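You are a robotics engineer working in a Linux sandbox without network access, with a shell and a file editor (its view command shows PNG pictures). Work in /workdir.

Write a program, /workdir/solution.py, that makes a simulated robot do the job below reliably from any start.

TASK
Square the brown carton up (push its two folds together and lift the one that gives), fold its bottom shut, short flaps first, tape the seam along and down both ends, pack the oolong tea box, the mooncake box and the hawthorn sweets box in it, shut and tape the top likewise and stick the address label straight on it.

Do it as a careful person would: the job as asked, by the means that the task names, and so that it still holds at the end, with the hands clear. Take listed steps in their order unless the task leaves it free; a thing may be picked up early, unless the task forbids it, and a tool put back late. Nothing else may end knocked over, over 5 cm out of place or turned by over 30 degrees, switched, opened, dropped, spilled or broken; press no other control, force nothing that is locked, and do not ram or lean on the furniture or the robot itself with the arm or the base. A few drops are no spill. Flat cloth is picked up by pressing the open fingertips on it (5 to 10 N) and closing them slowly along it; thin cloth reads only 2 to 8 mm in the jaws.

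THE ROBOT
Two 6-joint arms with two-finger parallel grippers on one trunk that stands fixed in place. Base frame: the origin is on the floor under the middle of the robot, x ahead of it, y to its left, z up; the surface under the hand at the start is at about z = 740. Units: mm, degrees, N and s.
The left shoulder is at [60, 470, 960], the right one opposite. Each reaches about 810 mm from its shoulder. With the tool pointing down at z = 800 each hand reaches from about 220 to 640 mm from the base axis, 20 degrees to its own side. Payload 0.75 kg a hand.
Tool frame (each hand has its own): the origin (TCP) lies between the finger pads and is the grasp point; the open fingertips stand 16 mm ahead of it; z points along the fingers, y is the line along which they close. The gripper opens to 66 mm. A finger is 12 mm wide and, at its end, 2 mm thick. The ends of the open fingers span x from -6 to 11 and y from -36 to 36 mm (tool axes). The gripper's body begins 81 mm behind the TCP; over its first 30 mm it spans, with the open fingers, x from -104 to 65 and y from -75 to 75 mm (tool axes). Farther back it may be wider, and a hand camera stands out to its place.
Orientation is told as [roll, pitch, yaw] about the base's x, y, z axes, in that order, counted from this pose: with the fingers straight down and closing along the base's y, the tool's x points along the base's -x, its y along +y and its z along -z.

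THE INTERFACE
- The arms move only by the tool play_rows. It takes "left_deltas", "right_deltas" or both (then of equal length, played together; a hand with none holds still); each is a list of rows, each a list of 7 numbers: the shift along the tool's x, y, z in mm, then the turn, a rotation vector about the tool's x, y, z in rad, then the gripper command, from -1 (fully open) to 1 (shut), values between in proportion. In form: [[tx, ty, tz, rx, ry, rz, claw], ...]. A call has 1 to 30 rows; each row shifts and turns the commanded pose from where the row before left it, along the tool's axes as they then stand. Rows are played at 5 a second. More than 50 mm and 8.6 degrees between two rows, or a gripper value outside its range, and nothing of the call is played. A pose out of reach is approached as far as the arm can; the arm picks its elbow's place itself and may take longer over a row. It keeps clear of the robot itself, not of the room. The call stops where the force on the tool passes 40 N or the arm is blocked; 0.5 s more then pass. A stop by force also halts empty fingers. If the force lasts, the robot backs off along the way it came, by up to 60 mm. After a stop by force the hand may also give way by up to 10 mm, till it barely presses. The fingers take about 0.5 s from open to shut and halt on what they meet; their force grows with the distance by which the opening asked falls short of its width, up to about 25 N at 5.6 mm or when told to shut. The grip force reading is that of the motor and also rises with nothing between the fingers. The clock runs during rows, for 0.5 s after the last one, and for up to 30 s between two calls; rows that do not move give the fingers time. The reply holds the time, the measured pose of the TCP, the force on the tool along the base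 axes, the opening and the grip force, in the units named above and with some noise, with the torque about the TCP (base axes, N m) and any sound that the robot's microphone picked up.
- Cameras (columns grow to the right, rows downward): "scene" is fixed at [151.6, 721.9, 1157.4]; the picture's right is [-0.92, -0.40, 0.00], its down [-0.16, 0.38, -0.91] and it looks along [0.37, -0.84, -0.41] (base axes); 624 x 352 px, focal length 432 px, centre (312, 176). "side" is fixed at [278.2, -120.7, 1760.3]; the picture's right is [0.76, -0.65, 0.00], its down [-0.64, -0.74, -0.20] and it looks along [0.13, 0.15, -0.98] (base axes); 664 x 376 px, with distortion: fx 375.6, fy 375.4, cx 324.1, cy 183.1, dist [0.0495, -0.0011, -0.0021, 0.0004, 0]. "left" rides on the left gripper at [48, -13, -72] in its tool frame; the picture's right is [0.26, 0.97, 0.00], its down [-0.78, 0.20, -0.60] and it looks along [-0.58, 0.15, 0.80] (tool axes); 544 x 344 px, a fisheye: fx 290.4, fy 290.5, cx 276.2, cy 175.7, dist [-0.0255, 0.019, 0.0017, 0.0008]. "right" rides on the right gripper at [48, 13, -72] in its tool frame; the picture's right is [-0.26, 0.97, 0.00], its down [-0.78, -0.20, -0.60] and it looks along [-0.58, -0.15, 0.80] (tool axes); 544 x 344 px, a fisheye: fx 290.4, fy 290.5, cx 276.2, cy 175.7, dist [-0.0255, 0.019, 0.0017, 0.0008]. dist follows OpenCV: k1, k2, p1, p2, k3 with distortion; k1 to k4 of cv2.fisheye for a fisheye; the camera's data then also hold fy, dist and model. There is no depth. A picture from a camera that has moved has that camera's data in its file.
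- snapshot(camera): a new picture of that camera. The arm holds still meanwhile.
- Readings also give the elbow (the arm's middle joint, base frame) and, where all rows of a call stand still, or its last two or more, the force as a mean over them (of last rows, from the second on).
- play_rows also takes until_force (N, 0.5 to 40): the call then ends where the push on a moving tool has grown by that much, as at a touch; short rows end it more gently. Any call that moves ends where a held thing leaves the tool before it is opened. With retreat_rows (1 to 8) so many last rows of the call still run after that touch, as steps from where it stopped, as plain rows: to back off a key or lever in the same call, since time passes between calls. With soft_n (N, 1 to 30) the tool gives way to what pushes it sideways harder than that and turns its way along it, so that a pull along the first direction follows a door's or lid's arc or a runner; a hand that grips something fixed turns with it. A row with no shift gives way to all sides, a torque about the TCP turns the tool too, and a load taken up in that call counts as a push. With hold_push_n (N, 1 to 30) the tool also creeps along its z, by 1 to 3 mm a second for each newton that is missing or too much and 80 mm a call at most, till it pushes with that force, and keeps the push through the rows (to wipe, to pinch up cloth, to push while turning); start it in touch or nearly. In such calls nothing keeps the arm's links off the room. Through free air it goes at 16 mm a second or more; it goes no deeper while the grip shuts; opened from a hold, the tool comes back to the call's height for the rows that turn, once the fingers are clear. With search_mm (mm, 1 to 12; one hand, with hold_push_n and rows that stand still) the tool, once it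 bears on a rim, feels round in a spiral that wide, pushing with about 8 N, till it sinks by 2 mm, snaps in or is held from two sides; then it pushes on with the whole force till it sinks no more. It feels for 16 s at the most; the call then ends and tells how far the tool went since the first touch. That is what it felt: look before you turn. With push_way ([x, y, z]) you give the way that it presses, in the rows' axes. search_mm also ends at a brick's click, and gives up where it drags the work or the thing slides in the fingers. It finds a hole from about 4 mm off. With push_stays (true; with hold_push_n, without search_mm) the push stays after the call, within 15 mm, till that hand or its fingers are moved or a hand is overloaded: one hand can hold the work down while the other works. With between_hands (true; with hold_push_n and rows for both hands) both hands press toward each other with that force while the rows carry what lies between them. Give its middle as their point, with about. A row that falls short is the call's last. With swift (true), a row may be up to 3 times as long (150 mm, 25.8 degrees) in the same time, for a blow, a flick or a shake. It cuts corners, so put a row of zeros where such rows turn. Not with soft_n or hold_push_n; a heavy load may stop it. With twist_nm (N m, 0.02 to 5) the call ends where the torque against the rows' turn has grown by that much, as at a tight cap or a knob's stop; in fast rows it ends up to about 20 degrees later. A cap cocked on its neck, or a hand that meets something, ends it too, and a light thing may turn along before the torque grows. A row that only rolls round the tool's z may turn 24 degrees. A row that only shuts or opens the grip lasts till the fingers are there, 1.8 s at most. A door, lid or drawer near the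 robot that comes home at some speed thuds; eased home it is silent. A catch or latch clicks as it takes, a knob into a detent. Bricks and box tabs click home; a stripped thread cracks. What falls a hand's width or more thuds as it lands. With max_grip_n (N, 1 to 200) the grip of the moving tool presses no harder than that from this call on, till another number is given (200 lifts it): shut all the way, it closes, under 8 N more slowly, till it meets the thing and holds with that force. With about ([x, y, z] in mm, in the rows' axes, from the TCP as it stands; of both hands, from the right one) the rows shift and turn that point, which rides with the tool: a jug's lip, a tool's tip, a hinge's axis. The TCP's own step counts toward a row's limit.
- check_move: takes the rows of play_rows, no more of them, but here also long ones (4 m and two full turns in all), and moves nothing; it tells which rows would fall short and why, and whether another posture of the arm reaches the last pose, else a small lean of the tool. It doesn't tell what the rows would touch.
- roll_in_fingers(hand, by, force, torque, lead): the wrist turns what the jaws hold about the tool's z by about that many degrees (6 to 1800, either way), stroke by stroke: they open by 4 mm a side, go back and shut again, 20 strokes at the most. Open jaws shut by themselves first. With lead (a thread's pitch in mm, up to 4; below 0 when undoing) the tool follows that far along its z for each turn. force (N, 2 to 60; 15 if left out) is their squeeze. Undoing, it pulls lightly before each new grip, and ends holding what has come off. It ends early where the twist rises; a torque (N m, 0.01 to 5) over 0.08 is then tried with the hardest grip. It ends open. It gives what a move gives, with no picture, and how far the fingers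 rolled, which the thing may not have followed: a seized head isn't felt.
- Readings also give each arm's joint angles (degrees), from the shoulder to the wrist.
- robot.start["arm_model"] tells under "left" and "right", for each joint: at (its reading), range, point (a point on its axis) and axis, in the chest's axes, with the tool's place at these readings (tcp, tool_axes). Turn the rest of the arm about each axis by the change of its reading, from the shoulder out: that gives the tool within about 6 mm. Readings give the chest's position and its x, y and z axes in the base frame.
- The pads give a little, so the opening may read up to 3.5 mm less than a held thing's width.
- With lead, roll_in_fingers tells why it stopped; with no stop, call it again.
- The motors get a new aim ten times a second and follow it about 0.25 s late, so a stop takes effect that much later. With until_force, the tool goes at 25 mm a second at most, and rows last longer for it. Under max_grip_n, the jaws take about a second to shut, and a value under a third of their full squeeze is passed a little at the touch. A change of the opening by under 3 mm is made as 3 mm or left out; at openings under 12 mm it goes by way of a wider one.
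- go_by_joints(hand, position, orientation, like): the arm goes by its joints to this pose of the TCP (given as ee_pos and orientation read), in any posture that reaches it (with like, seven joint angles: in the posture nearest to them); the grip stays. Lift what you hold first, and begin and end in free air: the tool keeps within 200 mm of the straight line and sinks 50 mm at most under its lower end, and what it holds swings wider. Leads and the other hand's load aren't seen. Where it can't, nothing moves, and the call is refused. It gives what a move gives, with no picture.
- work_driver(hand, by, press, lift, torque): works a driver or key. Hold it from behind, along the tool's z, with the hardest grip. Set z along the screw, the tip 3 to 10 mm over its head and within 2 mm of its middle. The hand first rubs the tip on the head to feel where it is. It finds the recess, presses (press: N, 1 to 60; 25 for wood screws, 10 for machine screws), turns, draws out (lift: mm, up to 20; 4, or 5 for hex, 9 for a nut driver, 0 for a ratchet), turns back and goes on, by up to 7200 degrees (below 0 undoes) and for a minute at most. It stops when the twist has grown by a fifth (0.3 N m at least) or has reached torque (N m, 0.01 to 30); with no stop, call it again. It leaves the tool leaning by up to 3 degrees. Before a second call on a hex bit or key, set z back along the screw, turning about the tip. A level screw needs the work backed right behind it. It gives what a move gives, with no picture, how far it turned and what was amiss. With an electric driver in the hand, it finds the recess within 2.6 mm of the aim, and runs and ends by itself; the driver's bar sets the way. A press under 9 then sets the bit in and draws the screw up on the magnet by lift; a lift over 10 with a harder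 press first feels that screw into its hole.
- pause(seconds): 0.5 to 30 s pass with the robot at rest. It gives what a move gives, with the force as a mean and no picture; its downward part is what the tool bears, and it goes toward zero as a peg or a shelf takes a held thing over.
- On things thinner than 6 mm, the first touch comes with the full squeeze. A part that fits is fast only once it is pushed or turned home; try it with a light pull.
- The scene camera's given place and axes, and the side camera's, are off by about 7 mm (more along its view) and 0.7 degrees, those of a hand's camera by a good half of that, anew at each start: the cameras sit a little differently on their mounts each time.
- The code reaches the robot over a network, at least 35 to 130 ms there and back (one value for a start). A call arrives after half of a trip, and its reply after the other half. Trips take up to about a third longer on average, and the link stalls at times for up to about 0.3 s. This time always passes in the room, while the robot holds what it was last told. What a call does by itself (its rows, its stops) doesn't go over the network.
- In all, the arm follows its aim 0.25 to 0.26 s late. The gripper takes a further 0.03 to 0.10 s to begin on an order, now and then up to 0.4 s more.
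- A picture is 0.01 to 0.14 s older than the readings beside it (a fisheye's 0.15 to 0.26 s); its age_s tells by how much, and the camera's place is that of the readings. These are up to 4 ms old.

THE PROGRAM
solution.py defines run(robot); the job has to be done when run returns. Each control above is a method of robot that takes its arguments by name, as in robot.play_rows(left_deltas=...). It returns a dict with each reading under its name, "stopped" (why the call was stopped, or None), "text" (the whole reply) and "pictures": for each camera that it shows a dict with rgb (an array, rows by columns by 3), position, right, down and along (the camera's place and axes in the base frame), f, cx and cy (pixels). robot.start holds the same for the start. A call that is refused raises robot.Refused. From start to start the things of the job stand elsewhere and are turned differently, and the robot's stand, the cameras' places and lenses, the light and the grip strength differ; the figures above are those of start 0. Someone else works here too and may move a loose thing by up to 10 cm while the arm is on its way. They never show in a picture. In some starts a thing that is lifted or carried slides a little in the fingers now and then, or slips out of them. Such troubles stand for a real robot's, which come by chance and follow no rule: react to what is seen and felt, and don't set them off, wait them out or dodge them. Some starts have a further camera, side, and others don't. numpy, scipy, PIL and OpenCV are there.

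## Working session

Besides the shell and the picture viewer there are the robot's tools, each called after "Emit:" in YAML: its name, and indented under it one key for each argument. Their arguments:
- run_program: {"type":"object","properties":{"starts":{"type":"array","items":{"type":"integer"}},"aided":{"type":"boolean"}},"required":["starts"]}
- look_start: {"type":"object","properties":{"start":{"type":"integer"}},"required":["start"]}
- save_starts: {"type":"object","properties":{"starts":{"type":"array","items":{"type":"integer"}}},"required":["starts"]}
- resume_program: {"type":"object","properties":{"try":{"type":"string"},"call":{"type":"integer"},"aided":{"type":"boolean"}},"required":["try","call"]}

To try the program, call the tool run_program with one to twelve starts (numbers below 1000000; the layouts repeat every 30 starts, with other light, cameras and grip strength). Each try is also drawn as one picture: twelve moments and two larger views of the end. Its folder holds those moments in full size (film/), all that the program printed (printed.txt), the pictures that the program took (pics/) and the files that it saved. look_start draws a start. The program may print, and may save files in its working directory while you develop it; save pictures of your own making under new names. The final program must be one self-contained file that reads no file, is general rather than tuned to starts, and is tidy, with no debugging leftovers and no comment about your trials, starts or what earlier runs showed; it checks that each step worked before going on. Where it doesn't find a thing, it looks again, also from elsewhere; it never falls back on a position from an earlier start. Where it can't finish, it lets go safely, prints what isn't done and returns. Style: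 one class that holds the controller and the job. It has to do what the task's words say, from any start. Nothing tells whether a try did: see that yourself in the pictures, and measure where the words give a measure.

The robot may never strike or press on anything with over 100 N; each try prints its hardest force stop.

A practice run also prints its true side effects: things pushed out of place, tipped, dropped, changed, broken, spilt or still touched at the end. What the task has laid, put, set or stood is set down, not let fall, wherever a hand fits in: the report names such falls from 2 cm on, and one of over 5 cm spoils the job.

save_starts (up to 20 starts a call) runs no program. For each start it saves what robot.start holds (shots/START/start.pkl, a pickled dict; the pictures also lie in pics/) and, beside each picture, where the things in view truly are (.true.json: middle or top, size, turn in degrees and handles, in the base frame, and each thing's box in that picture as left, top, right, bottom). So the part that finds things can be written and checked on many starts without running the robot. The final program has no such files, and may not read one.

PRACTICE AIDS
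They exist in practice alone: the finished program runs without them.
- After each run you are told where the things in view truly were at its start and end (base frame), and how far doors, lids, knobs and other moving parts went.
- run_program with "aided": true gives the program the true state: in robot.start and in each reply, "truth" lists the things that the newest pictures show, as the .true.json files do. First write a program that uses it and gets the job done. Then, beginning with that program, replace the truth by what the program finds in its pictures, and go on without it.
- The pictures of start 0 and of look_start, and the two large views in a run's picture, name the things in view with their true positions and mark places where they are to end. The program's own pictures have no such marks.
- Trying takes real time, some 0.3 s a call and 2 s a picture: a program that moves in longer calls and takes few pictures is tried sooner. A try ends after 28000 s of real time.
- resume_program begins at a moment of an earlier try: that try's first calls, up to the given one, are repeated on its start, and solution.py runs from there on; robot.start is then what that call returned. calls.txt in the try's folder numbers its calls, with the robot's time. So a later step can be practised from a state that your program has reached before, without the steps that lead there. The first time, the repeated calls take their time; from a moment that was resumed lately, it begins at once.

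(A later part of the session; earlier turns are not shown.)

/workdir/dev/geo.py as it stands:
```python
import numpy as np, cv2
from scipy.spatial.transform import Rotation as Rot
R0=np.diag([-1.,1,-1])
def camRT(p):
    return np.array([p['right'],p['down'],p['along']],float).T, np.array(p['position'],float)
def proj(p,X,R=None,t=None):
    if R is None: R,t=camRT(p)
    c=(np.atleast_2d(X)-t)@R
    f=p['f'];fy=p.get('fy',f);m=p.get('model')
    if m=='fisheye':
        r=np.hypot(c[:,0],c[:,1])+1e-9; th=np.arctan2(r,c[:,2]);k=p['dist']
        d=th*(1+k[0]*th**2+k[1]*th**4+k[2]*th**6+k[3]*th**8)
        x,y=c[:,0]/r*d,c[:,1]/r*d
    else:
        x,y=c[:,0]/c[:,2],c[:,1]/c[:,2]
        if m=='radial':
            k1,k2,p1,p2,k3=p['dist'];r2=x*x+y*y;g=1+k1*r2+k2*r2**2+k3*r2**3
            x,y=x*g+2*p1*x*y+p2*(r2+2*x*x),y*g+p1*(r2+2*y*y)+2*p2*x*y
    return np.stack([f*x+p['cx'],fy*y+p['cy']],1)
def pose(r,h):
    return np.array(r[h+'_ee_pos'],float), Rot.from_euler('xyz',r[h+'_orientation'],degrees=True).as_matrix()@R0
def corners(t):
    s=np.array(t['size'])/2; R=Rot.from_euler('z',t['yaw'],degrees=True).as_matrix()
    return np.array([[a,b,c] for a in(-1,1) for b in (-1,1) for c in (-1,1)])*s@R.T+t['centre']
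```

View /workdir/v/m.png

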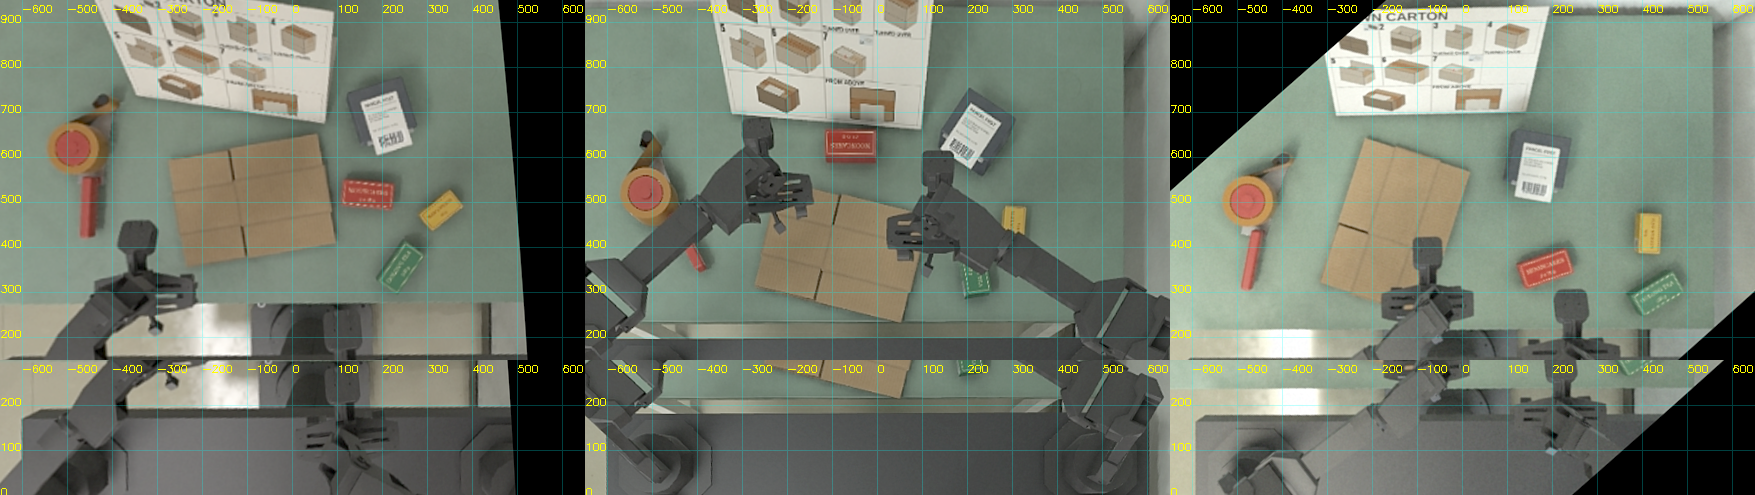

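```bash
cd /workdir; ls; ls dev runs; cat dev/lib.py
```

```text
dev
pics
runs
shots
solution.py
start0
v
dev:
__pycache__
camerr.py
dry.py
geo.py
lib.py
mont.py
st
t.py
viz.py

runs:
003_start0
004_start0
005_start13
006_start13
007_start7
008_start7
009_start7
010_start7
011_start7
012_start7
013_start7
014_start7
015_start7
016_start7
017_start7
import numpy as np, cv2, json, time, pickle, os
from scipy.spatial.transform import Rotation as Rot
from geo import *
np.set_printoptions(precision=1,suppress=True,linewidth=170)
A=lambda *v: np.array(v,float)
def rot(ax,deg):
    ax={'x':A(1,0,0),'y':A(0,1,0),'z':A(0,0,1)}[ax] if isinstance(ax,str) else np.array(ax,float)/np.linalg.norm(ax)
    return Rot.from_rotvec(np.radians(deg)*ax).as_matrix()
def rpy(r,p,y): return Rot.from_euler('xyz',[r,p,y],degrees=True).as_matrix()@R0
def torpy(R): return Rot.from_matrix(R@R0).as_euler('xyz',degrees=True)
def unit(v): v=np.array(v,float); return v/np.linalg.norm(v)
def frame(z,y):
    z=unit(z);y=unit(np.array(y,float)-z*(z@np.array(y,float)));return np.array([np.cross(y,z),y,z]).T
def hd(a): return A(np.cos(np.radians(a)),np.sin(np.radians(a)),0)
UP=A(0,0,1)
SH={'left':A(60,470,960),'right':A(60,-470,960)}
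def ik(h,p,R,flip=False):
    """joint angles q1,q2,q4,q5,q6,q7 in the left arm's signs; None out of reach"""
    w=p-200*R[:,2]-SH[h]; az=np.arctan2(w[1],w[0]); r=np.hypot(w[0],w[1]); d=np.hypot(r,w[2])
    l1,l2=305.94,300.
    if d>l1+l2 or d<60: return None
    a=np.arccos((l1*l1+d*d-l2*l2)/(2*l1*d)); b=np.arccos((l1*l1+l2*l2-d*d)/(2*l1*l2))
    el=np.arctan2(w[2],r)+a
    q2=90-np.degrees(el)-11.31
    pit=np.degrees(np.pi-b-el)
    q4=pit+90-q2
    F=rot('z',np.degrees(az))@rot('y',pit)
    M=F.T@R@np.array([[0,0,-1],[0,1,0],[1,0,0]]).T   # identity where the tool lies along the forearm
    M=F.T@np.array([R[:,2],R[:,1],-R[:,0]]).T
    e=Rot.from_matrix(M).as_euler('XYX',degrees=True)
    if flip or abs(e[0])>120: e=A(e[0]-180*np.sign(e[0]),-e[1],e[2]-180*np.sign(e[2]))
    return A(-np.degrees(az),q2,q4,-e[0],e[1],-e[2],d)
def rows_between(p0,Q0,p1,Q1,n):
    rv=Rot.from_matrix(Q0.T@Q1).as_rotvec()/n; dR=Rot.from_rotvec(rv).as_matrix(); out=[];Q=Q0
    for i in range(n):
        out.append(np.r_[Q.T@(p1-p0)/n,rv]); Q=Q@dR
    return out
class Bot:
    def __init__(s,robot):
        s.robot=robot; s.r=robot.start; s.n=0; s.truth={}
        s.cmd={h:pose(s.r,h) for h in SH}; s.claw={h:-1. for h in SH}
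        for h in SH: s.claw[h]=float(np.clip(1-s.r[h+'_width']/33,-1,1))
        if s.r['clock']>0:
            k=lambda f:np.array([float(v) for v in os.path.basename(f)[:-4].split('_')])
            fs=sorted(('/workdir/dev/st/'+f for f in os.listdir('/workdir/dev/st')),key=os.path.getmtime,reverse=True)
            f=min(fs,key=lambda f:np.abs((k(f)-k(s.key()))*[8,1,1,1]).sum()); st=pickle.load(open(f,'rb'))
            s.cmd,s.claw,s.truth,s.n=st['cmd'],st['claw'],st['truth'],st['n']; s.log=st.get('log',{}); s.mem=st.get('mem',{})
        else: s.log={}; s.mem={}
        s.take(s.r,False)
    def take(s,r,count=True):
        if 'left_ee_pos' in r: s.r=r
        for t in r.get('truth',[]): s.truth[t['name']]=t
        if count: s.n+=1
    def save(s):
        pickle.dump(dict(cmd=s.cmd,claw=s.claw,truth=s.truth,n=s.n,mem=s.mem,r={k:v for k,v in s.r.items() if k not in('pictures','truth','arm_model')}),open(s.key(),'wb'))
    def key(s): return '/workdir/dev/st/%s_%d_%d_%d.pkl'%(s.r['clock'],*np.round(np.array(s.r['left_ee_pos'])+s.r['right_ee_pos']))
    def at(s,h): return pose(s.r,h)
    def force(s,h): return np.array(s.r.get(h+'_mean force',s.r[h+'_wrist_force']))
    def show(s,tag='',hs=('left','right')):
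        for h in hs:
            p,Q=s.at(h); f=lambda v:' '.join('%.0f'%x for x in v); print(f'#{s.n} {tag}','STOP' if s.r.get('stopped') else '',h[0],f(p),'|',f(torpy(Q)),'| lag',f(p-s.cmd[h][0]),'| F',f(s.force(h)),'| w',s.r[h+'_width'])
    def path(s,speed=200,turn=35,tag='',quiet=False,**kw):
        """left= / right= lists of (p,Q,claw); None keeps"""
        hs=[h for h in SH if h in kw]; W={h:kw.pop(h) for h in hs}
        rows={h:[] for h in hs}; poses={h:[] for h in hs}; cur={h:(*s.cmd[h],s.claw[h]) for h in hs}
        for k in range(len(W[hs[0]])):
            nxt={};n=1
            for h in hs:
                w=list(W[h][k])+[None]*3
                nxt[h]=tuple(cur[h][i] if w[i] is None else w[i] for i in range(3))
                n=max(n,np.linalg.norm(nxt[h][0]-cur[h][0])/(speed/5),np.degrees(Rot.from_matrix(cur[h][1].T@nxt[h][1]).magnitude())/(turn/5))
            n=int(np.ceil(n-1e-6))
            for h in hs:
                p,Q=cur[h][:2]
                for i,row in enumerate(rows_between(*cur[h][:2],*nxt[h][:2],n)):
                    c=cur[h][2]+(nxt[h][2]-cur[h][2])*(i+1)/n
                    rows[h].append([float(v) for v in row]+[float(c)])
                    p=p+Q@row[:3];Q=Q@Rot.from_rotvec(row[3:]).as_matrix(); poses[h].append((p,Q,c))
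            cur=nxt
        N=len(rows[hs[0]])
        for h in hs:
            bad=trace(h,poses[h],readq(s.r,h))
            if bad: print('REACH',h,bad,'from',readq(s.r,h)); raise SystemExit
        for i in range(0,N,30):
            before={h:(s.cmd[h],s.at(h)) for h in hs}
            r=s.robot.play_rows(**{h+'_deltas':rows[h][i:i+30] for h in hs},**kw); s.take(r)
            odd=[l for l in r['text'].split('\n') if not l.startswith(('left_','right_','clock','chest','left joints','right joints','stops so far'))]
            if odd: print('      !!',[o[:230] for o in odd])
            for h in hs:
                p,Q,c=poses[h][min(i+30,N)-1]; s.cmd[h]=(p,Q); s.claw[h]=c
                if r['stopped']: s.cmd[h]=s.at(h)
            s.save()
            if r['stopped']: break
        if not quiet: s.show(tag,hs)
        return s.r['stopped']
    def go(s,h,p=None,Q=None,c=None,**kw): return s.path(**{h:[(None if p is None else np.array(p,float),Q,c)]},**kw)
    def by(s,h,d,**kw): return s.go(h,s.cmd[h][0]+np.array(d,float),**kw)
    def settle(s,h,p,Q=None,n=2,**kw):
        for i in range(n):
            a,B=s.at(h); e=np.array(p)-a
            Qn=None if Q is None else Q@B.T@s.cmd[h][1]
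            if np.linalg.norm(e)<1.5 and (Q is None or np.degrees(Rot.from_matrix(Q@B.T).magnitude())<.7): break
            s.go(h,s.cmd[h][0]+e,Qn,**kw)
    def joints(s,h,p,Q,**kw):
        r=s.robot.go_by_joints(hand=h,position=[float(v) for v in p],orientation=[float(v) for v in torpy(Q)],**kw); s.take(r); s.cmd[h]=(np.array(p,float),Q); s.save(); s.show('joints',[h])
    def pause(s,t): s.take(s.robot.pause(seconds=t)); s.save()
    def snap(s,c,name=None,k=1):
        r=s.robot.snapshot(camera=c); s.take(r); p=r['pictures'][c]
        if name: cv2.imwrite(name+'.png',cv2.resize(p['rgb'][...,::-1],None,fx=k,fy=k,interpolation=cv2.INTER_CUBIC))
        return p
    def ang(s):
        T=s.truth; c=T.get('brown carton',{})
        print('      T',c.get('centre'),c.get('yaw'),c.get('tilt'),' '.join(''.join(w[0] if w!='back' else 'k' for w in n.split()[2:] if w!='flap')+'=%d'%t['now'] for n,t in sorted(T.items()) if 'now' in t))
    def tell(s,*keys):
        for n,t in s.truth.items():
            if any(k in n for k in keys): print('      T',n.replace('brown carton ',''),t.get('centre',t.get('top')),*[f'{k}={t[k]}' for k in('yaw','tilt','now','foot_top_z') if k in t])

tip=lambda p,Q: np.array(p,float)-16*Q[:,2]
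def camtool(h):
    s=1 if h=='left' else -1
    return A(48,-13*s,-72),Rot.from_matrix(np.array([[0.2588*s,0.9659,0],[-0.7762,0.208*s,-0.595],[-0.575,0.154*s,0.8035]]).T).as_matrix()
def aim(h,cam,target,down,off=12):
    """hand pose with its camera at cam and target off degrees above the picture's middle; down: world way that shows downward"""
    t,C=camtool(h)
    z=unit(np.array(target,float)-cam); x=unit(np.cross(down,z)); y=np.cross(z,x)
    Q=np.array([x,y,z]).T@rot('x',-off)@C.T
    return np.array(cam,float)-Q@t,Q
def ortho(p,z,x0,x1,y0,y1,k=2):
    X,Y=np.meshgrid(np.arange(x0,x1,1/k),np.arange(y1,y0,-1/k))
    u=proj(p,np.c_[X.ravel(),Y.ravel(),np.full(X.size,z)]).reshape(*X.shape,2).astype(np.float32)
    return cv2.remap(p['rgb'],u[...,0],u[...,1],cv2.INTER_CUBIC)
def loadpic(f):
    p=json.load(open(f+'.json')); p['rgb']=cv2.imread(f+'.png')[...,::-1]; return p
ROLLER=A(141.5,-50.5,0)
def gunR(d,beta):
    d=unit(d); c,s=np.cos(np.radians(beta)),np.sin(np.radians(beta))
    X=-UP*c-d*s; Y=-d*c+UP*s
    return np.array([X,Y,np.cross(X,Y)]).T
from scipy.optimize import least_squares
def truegun(b,G0):
    t=b.truth['red tape gun']; c=A(*t['centre'])
    def res(v):
        G=Rot.from_rotvec(v).as_matrix()@G0
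        dy=(np.degrees(np.arctan2(G[1,0],G[0,0]))-t['yaw']+180)%360-180
        return np.r_[G@A(-93.5,-17.5,0)+c-t['handles'][0],dy*np.hypot(G[0,0],G[1,0])*1.5,1.5*(np.degrees(np.arccos(G[2,2]))-t['tilt']),2*np.abs(G[2])@A(153.5,62.5,29)-np.diff(t['foot_top_z'])]
    G=Rot.from_rotvec(least_squares(res,np.zeros(3)).x).as_matrix()@G0
    return c,G
DRY=False
def gunrep(b,d=A(0,1,0)):
    if DRY: return
    pg,Qg=b.mem['grip']; p,Q=b.at('left'); G0=Q@Qg.T; c,G=truegun(b,G0)
    print('      roller true',c+G@ROLLER,'read',p+G0@(ROLLER-pg),'beta %.0f'%np.degrees(np.arctan2(-G[:,0]@d,-G[2,0])),'err(gun axes)',np.degrees(Rot.from_matrix(G0.T@G).as_rotvec()))
LO=A(-175,-104,2,-175,-105,-175); HI=A(175,70,178,175,126,175)
def readq(r,h):
    q=np.delete(np.array(r[h+'_joint angles'],float),2)
    return q if h=='left' else q*A(-1,1,1,-1,1,-1)
def tolike(q,h): return [float(v) for v in np.insert(q if h=='left' else q*A(-1,1,1,-1,1,-1),2,0)]
def iknear(h,p,R,q0):
    q=ik(h,p,R)
    if q is None: return None
    best=None
    for c in (q[:6],q[:6]*A(1,1,1,1,-1,1)+A(0,0,0,180,0,180)):
        c=c+360*np.round((q0-c)/360)
        if best is None or np.abs(c-q0).sum()<np.abs(best-q0).sum(): best=c
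    return best
def trace(h,poses,q):
    for i,w in enumerate(poses):
        n=iknear(h,w[0],w[1],q)
        if n is None: return f'row {i} out of reach {w[0]}'
        if (n<LO+1).any() or (n>HI-1).any(): return f'row {i} limit {n}'
        q=n
```

```bash
cd /workdir; cat dev/geo.py dev/dry.py dev/viz.py dev/mont.py; cat solution.py; cat shots/7/pics/*scene*.true.json
```

```text
import numpy as np, cv2
from scipy.spatial.transform import Rotation as Rot
R0=np.diag([-1.,1,-1])
def camRT(p):
    return np.array([p['right'],p['down'],p['along']],float).T, np.array(p['position'],float)
def proj(p,X,R=None,t=None):
    if R is None: R,t=camRT(p)
    c=(np.atleast_2d(X)-t)@R
    f=p['f'];fy=p.get('fy',f);m=p.get('model')
    if m=='fisheye':
        r=np.hypot(c[:,0],c[:,1])+1e-9; th=np.arctan2(r,c[:,2]);k=p['dist']
        d=th*(1+k[0]*th**2+k[1]*th**4+k[2]*th**6+k[3]*th**8)
        x,y=c[:,0]/r*d,c[:,1]/r*d
    else:
        x,y=c[:,0]/c[:,2],c[:,1]/c[:,2]
        if m=='radial':
            k1,k2,p1,p2,k3=p['dist'];r2=x*x+y*y;g=1+k1*r2+k2*r2**2+k3*r2**3
            x,y=x*g+2*p1*x*y+p2*(r2+2*x*x),y*g+p1*(r2+2*y*y)+2*p2*x*y
    return np.stack([f*x+p['cx'],fy*y+p['cy']],1)
def pose(r,h):
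    return np.array(r[h+'_ee_pos'],float), Rot.from_euler('xyz',r[h+'_orientation'],degrees=True).as_matrix()@R0
def corners(t):
    s=np.array(t['size'])/2; R=Rot.from_euler('z',t['yaw'],degrees=True).as_matrix()
    return np.array([[a,b,c] for a in(-1,1) for b in (-1,1) for c in (-1,1)])*s@R.T+t['centre']
"""kinematic dry run: python3 dev/dry.py START | run_dir call"""
import sys,os,pickle,runpy,json,glob; sys.path.insert(0,'/workdir/dev')
import lib; from lib import *
class Fake:
    Refused=RuntimeError
    def __init__(s,start,st=None):
        s.start=pickle.load(open(f'/workdir/shots/{start%30}/start.pkl','rb'))
        T={t['name']:t for f in glob.glob(f'/workdir/shots/{start%30}/pics/*.true.json') for t in json.load(open(f))['things']}
        s.start['truth']=list(T.values())
        if st: s.start.update(st['r']); s.start['truth']=[]
        s.r=dict(s.start); s.P={h:(st['cmd'][h] if st else pose(s.r,h)) for h in SH}; s.q={h:readq(s.r,h) for h in SH}
    def out(s):
        for h in SH: s.r[h+'_ee_pos']=list(s.P[h][0]); s.r[h+'_orientation']=list(torpy(s.P[h][1])); s.r[h+'_joint angles']=tolike(s.q[h],h)
        s.r['text']=''; s.r['stopped']=None; return dict(s.r)
    def play_rows(s,**kw):
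        for h in SH:
            low=1e9
            for row in kw.get(h+'_deltas',[]):
                p,Q=s.P[h]; s.P[h]=(p+Q@row[:3],Q@Rot.from_rotvec(row[3:6]).as_matrix()); s.q[h]=iknear(h,*s.P[h],s.q[h])
                X=s.P[h][0]+BODY@s.P[h][1].T; low=min(low,X[:,2].min()-740,np.maximum(X[:,0]-SHELF[0],X[:,2]-SHELF[1]).min())
            if low<12: print('   DRY low clearance',h,round(low))
        return s.out()
    def go_by_joints(s,hand,position,orientation,like=None):
        s.P[hand]=(np.array(position),rpy(*orientation)); s.q[hand]=iknear(hand,*s.P[hand],readq({hand+'_joint angles':like},hand) if like else s.q[hand]); return s.out()
    def pause(s,seconds): return s.out()
    def snapshot(s,camera): return dict(pictures=s.start['pictures'])
box=lambda a,b,c:[[x,y,z] for x in a for y in b for z in c]
BODY=np.array(box((-22,22),(-75,75),(-81,-112))+box((45,65),(-25,25),(-82,-103))+box((-65,-120),(-30,30),(-110,-150))+box((-35,35),(-35,35),(-150,-235)),float)
SHELF=(195,835)
st=None
if len(sys.argv)>2:
    fs=sorted(glob.glob('/workdir/dev/st/*'),key=os.path.getmtime,reverse=True)
    st=next(x for x in (pickle.load(open(f,'rb')) for f in fs) if x['n']==int(sys.argv[2]) and 'r' in x)
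lib.Bot.save=lambda s:None; lib.Bot.show=lambda s,*a:None; lib.Bot.ang=lambda s:None; lib.DRY=True
os.chdir('/tmp'); runpy.run_path('/workdir/solution.py')['run'](Fake(int(sys.argv[1]),st)); print('dry ok')
from lib import *
import glob
def plane(p,o,ex,ey,x0,x1,y0,y1,k,step=20,gain=1):
    X,Y=np.meshgrid(np.arange(x0,x1,1/k),np.arange(y1,y0,-1/k))
    u=proj(p,o+X.reshape(-1,1)*ex+Y.reshape(-1,1)*ey).reshape(*X.shape,2).astype(np.float32)
    im=cv2.remap(p['rgb'],u[...,0],u[...,1],cv2.INTER_CUBIC)[...,::-1]
    im=(255*(im/255.)**(1/gain)).astype(np.uint8).copy()
    ov=im.copy()
    for x in range(int(np.ceil(x0/step))*step,x1,step): cv2.line(ov,(int((x-x0)*k),0),(int((x-x0)*k),9999),(255,255,0),1); cv2.putText(im,str(x),(int((x-x0)*k),12),0,.35,(0,255,255),1);cv2.putText(ov,str(x),(int((x-x0)*k),12),0,.35,(0,255,255),1)
    for y in range(int(np.ceil(y0/step))*step,y1,step): cv2.line(ov,(0,int((y1-y)*k)),(9999,int((y1-y)*k)),(255,255,0),1); cv2.putText(im,str(y),(0,int((y1-y)*k)),0,.35,(0,255,255),1);cv2.putText(ov,str(y),(0,int((y1-y)*k)),0,.35,(0,255,255),1)
    return cv2.addWeighted(im,.75,ov,.25,0)
if __name__=='__main__':
    L=[loadpic(f[:-4]) for f in sorted(glob.glob('../runs/010_start7/pics/0*_left.png'))][1:]
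    Rr=[loadpic(f[:-4]) for f in sorted(glob.glob('../runs/010_start7/pics/0*_right.png'))][1:]
    a=plane(L[1],A(436,356,795),hd(12),hd(102),-170,180,-80,80,2.4)
    b=plane(L[2],A(436,356,786),hd(12),hd(102),-170,180,-80,80,2.4)
    c=plane(L[0],A(436,356,795),hd(12),hd(102),80,180,-80,0,4.8,10,2)
    d=plane(L[3],A(436,356,795),hd(12),hd(102),80,180,-80,0,4.8,10,2)
    e=plane(Rr[0],A(402,100,953),A(-1,0,0),UP,-160,140,-40,260,1.6,20,2)
    f=plane(Rr[1],A(397,95,1024),A(-1,0,0),UP,-160,140,-40,260,1.6,20,2)
    pad=lambda i:np.pad(i,((0,0),(0,960-i.shape[1]),(0,0)))
    cv2.imwrite('../v/m.png',np.vstack([pad(a),pad(b),np.hstack([c,d]),np.hstack([e,f])]))
import sys,cv2,numpy as np
out,cols,w=sys.argv[1],int(sys.argv[2]),int(sys.argv[3]); ims=[]
for f in sys.argv[4:]:
    im=cv2.imread(f); im=cv2.resize(im,(w,int(im.shape[0]*w/im.shape[1])),interpolation=cv2.INTER_CUBIC if w>im.shape[1] else cv2.INTER_AREA)
    cv2.putText(im,f.split('/')[-1][:-4],(4,16),0,0.5,(0,255,255),1); ims.append(im)
H=max(i.shape[0] for i in ims); ims=[np.pad(i,((0,H-i.shape[0]),(0,0),(0,0))) for i in ims]
while len(ims)%cols: ims.append(np.zeros_like(ims[0]))
cv2.imwrite(out,np.vstack([np.hstack(ims[i:i+cols]) for i in range(0,len(ims),cols)]))
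import sys; sys.path.insert(0,'/workdir/dev')
from lib import *
def run(robot):
    b=Bot(robot); pg,Qg=b.mem['grip']
    def W(r,beta,d=A(0,1,0)): G=gunR(d,beta)@rot('y',4); return (np.array(r,float)+G@(pg-ROLLER),G@Qg)
    d=A(1,0,0)
    b.path(left=[W([385,140,850],30,d),W([385,140,785],30,d)],quiet=True)
    b.path(left=[W([385,140,755],30,d)],speed=30);gunrep(b,d); b.pause(1)
    b.path(left=[W([440,140,755],20,d),W([490,140,755],0,d)],speed=30);gunrep(b,d)
    b.path(left=[W([440,140,860],0,d)],speed=80);gunrep(b,d)
    b.snap('scene','b0',2)
    b.path(left=[W([400,140,830],-28),W([400,140,785],-28)],quiet=True)
    b.path(left=[W([400,140,755],-28)],speed=30);gunrep(b); b.pause(1)
    b.path(left=[W([400,190,755],-10)],speed=30);gunrep(b)
    b.path(left=[W([420,200,900],20)],speed=80,quiet=True)
    b.snap('scene','b1',2)
    d=hd(45)
    b.path(left=[W([400,0,830],65,d),W([400,0,785],65,d)],quiet=True)
    b.path(left=[W([400,0,755],65,d)],speed=30);gunrep(b,d); b.pause(1)
    b.path(left=[W([460,60,755],65,d)],speed=30);gunrep(b,d)
    b.path(left=[W([420,160,900],20)],speed=80,quiet=True)
    b.snap('scene','b2',2)
{"time_s": 0.0, "things": [{"name": "brown carton", "centre": [420.0, 109.0, 742.0], "size": [200.0, 101.0, 4.0], "yaw": -88.0, "tilt": 0, "foot_top_z": [740.0, 743.0], "box": [273, 291, 340, 305]}, {"name": "oolong tea box", "centre": [336.0, -268.0, 760.0], "size": [105.0, 54.0, 40.0], "yaw": 60.0, "tilt": 0, "foot_top_z": [740.0, 780.0], "box": [374, 140, 422, 177]}, {"name": "brown carton inside", "top": [375.0, 107.0, 813.0], "size": [188.0, 128.0], "yaw": -88.0}, {"name": "mooncake box", "centre": [459.0, -354.0, 758.0], "size": [110.0, 56.0, 36.0], "yaw": 76.0, "tilt": 0, "foot_top_z": [740.0, 776.0], "box": [334, 123, 373, 155]}, {"name": "hawthorn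 sweets box", "centre": [320.0, -436.0, 756.0], "size": [85.0, 45.0, 32.0], "yaw": -87.0, "tilt": 0, "foot_top_z": [740.0, 772.0], "box": [403, 119, 423, 145]}, {"name": "address label", "centre": [651.0, -282.0, 815.0], "size": [76.0, 114.0, 0.0], "yaw": -79.0, "tilt": 0, "foot_top_z": [814.0, 816.0], "box": [244, 114, 295, 127]}, {"name": "brown carton left bottom flap", "centre": [336.0, 135.0, 748.0], "handles": [[310.0, 112.0, 749.0]], "moves": "turns", "axis": [0.04, -1.0, 0.03], "pivot": [372.0, 137.0, 748.0], "now": 0.0, "shut_open": [90.0, 0.0], "box": [336, 244, 393, 309]}, {"name": "brown carton front bottom flap", "centre": [334.0, 105.0, 742.0], "handles": [[305.0, 136.0, 742.0]], "moves": "turns", "axis": [-0.04, 1.0, 0.0], "pivot": [369.0, 106.0, 742.0], "now": 0.0, "shut_open": [90.0, 0.0], "box": [340, 234, 398, 311]}, {"name": "brown carton left wall", "centre": [419.0, 139.0, 748.0], "moves": "turns", "axis": [-1.0, -0.04, 0.0], "pivot": [422.0, 69.0, 749.0], "now": 2.0, "shut_open": [90.0, 0.0], "box": [276, 237, 351, 303]}, {"name": "brown carton back bottom flap", "centre": [339.0, -35.0, 751.0], "handles": [[314.0, -68.0, 751.0]], "moves": "turns", "axis": [0.04, -1.0, 0.0], "pivot": [375.0, -33.0, 751.0], "now": 0.0, "shut_open": [90.0, 0.0], "box": [354, 188, 404, 249]}, {"name": "brown carton back wall", "centre": [426.0, -31.0, 751.0], "moves": "turns", "axis": [-1.0, -0.04, 0.0], "pivot": [430.0, -131.0, 749.0], "now": 178.0, "shut_open": [90.0, 0.0], "box": [297, 182, 370, 245]}, {"name": "brown carton right bottom flap", "centre": [345.0, -65.0, 744.0], "handles": [[316.0, -44.0, 743.0]], "moves": "turns", "axis": [-0.04, 1.0, -0.03], "pivot": [380.0, -63.0, 744.0], "now": -0.0, "shut_open": [90.0, 0.0]}, {"name": "brown carton left top flap",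 "centre": [501.0, 142.0, 748.0], "handles": [[528.0, 143.0, 748.0]], "moves": "turns", "axis": [-0.04, 1.0, -0.03], "pivot": [466.0, 140.0, 748.0], "now": 0.0, "shut_open": [90.0, 0.0], "box": [234, 232, 299, 291]}, {"name": "brown carton front top flap", "centre": [506.0, 112.0, 742.0], "handles": [[534.0, 113.0, 742.0]], "moves": "turns", "axis": [0.04, -1.0, 0.0], "pivot": [471.0, 111.0, 742.0], "now": 0.0, "shut_open": [90.0, 0.0], "box": [232, 232, 297, 293]}, {"name": "brown carton right wall", "centre": [427.0, -62.0, 744.0], "moves": "turns", "axis": [-1.0, -0.04, 0.0], "pivot": [424.0, 9.0, 743.0], "now": 2.0, "shut_open": [90.0, 0.0]}, {"name": "brown carton back top flap", "centre": [512.0, -28.0, 751.0], "handles": [[539.0, -27.0, 751.0]], "moves": "turns", "axis": [-0.04, 1.0, 0.0], "pivot": [476.0, -29.0, 751.0], "now": 0.0, "shut_open": [90.0, 0.0], "box": [260, 179, 321, 236]}]}
```

View /workdir/start0/pics/000_scene.png

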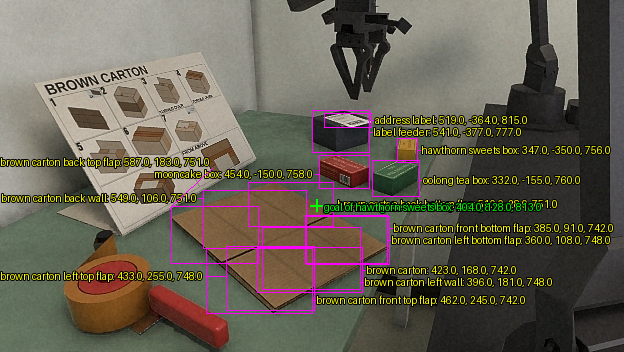

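```bash
cd /workdir; ls runs/008_start7 runs/017_start7 v; cat runs/008_start7/printed.txt | head -60; python3 dev/mont.py v/m.png 2 760 shots/7/pics/000_side.png shots/7/pics/000_scene.png shots/7/pics/000_left.png shots/7/pics/000_right.png
```

```text
runs/008_start7:
calls.txt
film
film.png
pics
printed.txt
s1.png
solution.py

runs/017_start7:
calls.txt
film
film.png
printed.txt
solution.py

v:
all_scene0.png
all_scene1.png
all_side0.png
all_side1.png
b0.png
b1.png
b2.png
c-20.png
c-40.png
c0.png
m.png
s0_left.png
s0_right.png
s0_scene.png
s0_side.png
#2   l 421 222 757 | 1 -27 -90 | lag 4 10 5 | F -4 18 8 | w 65.9
#2   r 443 -144 759 | -2 -45 90 | lag 15 -17 7 | F -4 -22 14 | w 65.9
#3   r 442 -143 759 | -1 -44 89 | lag 14 -17 -5 | F 2 -16 7 | w 65.6
#3   l 422 222 758 | 1 -27 -90 | lag 4 10 5 | F -4 16 8 | w 65.9
      T [423.0, 112.0, 742.0] -89.0 0 kb=0 kt=0 kw=178 fb=0 ft=0 lb=0 lt=0 lw=2 rb=0 rt=0 rw=2
#4   r 438 -143 760 | -0 -44 89 | lag 10 -19 -16 | F 4 -12 -2 | w 65.9
#4   l 422 222 758 | 1 -27 -90 | lag 5 10 5 | F -3 17 7 | w 65.9
      T [423.0, 112.0, 742.0] -89.0 0 kb=0 kt=0 kw=178 fb=0 ft=0 lb=0 lt=0 lw=2 rb=0 rt=0 rw=2
#5   r 438 -141 777 | -0 -43 90 | lag 10 -23 -21 | F 4 -16 -2 | w 65.9
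#5   l 422 222 757 | 1 -27 -90 | lag 5 10 5 | F -4 18 8 | w 65.9
      T [423.0, 112.0, 742.0] -89.0 0 kb=0 kt=0 kw=170 fb=0 ft=0 lb=0 lt=0 lw=9 rb=0 rt=0 rw=9
#6   r 437 -135 799 | 0 -43 89 | lag 9 -27 -21 | F -2 -20 1 | w 65.9
#6   l 423 222 757 | 1 -27 -90 | lag 6 10 5 | F -4 16 9 | w 65.9
      T [424.0, 113.0, 743.0] -89.0 1 kb=0 kt=0 kw=161 fb=0 ft=0 lb=0 lt=0 lw=18 rb=0 rt=0 rw=18
#7   r 444 -109 846 | -1 -44 89 | lag 16 -22 -2 | F -1 -21 12 | w 65.9
#7   l 423 223 757 | 1 -27 -90 | lag 6 11 5 | F -6 18 11 | w 65.9
      T [425.0, 112.0, 743.0] -89.0 1 kb=0 kt=0 kw=138 fb=0 ft=0 lb=0 lt=0 lw=41 rb=0 rt=0 rw=41
#8   r 444 -69 881 | -2 -46 89 | lag 16 -10 12 | F 1 -12 12 | w 65.3
#8   l 423 223 757 | 1 -27 -90 | lag 6 11 5 | F -5 16 15 | w 65.9
      T [425.0, 111.0, 744.0] -89.0 1 kb=0 kt=0 kw=116 fb=0 ft=0 lb=0 lt=0 lw=63 rb=0 rt=0 rw=63
#9   r 438 -33 896 | -2 -46 90 | lag 10 -7 13 | F -2 -10 10 | w 65.6
#9   l 423 223 757 | 1 -27 -90 | lag 6 10 5 | F -5 18 12 | w 65.9
      T [423.0, 110.0, 745.0] -90.0 2 kb=0 kt=0 kw=99 fb=1 ft=0 lb=0 lt=0 lw=80 rb=0 rt=0 rw=80
#10   r 434 4 898 | -1 -46 90 | lag 6 -5 10 | F -3 -6 7 | w 65.9
#10   l 418 214 757 | 1 -27 -90 | lag 2 2 5 | F -3 7 5 | w 65.9
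      T [419.0, 99.0, 742.0] -91.0 0 kb=0 kt=0 kw=81 fb=1 ft=0 lb=1 lt=0 lw=98 rb=0 rt=0 rw=98
```

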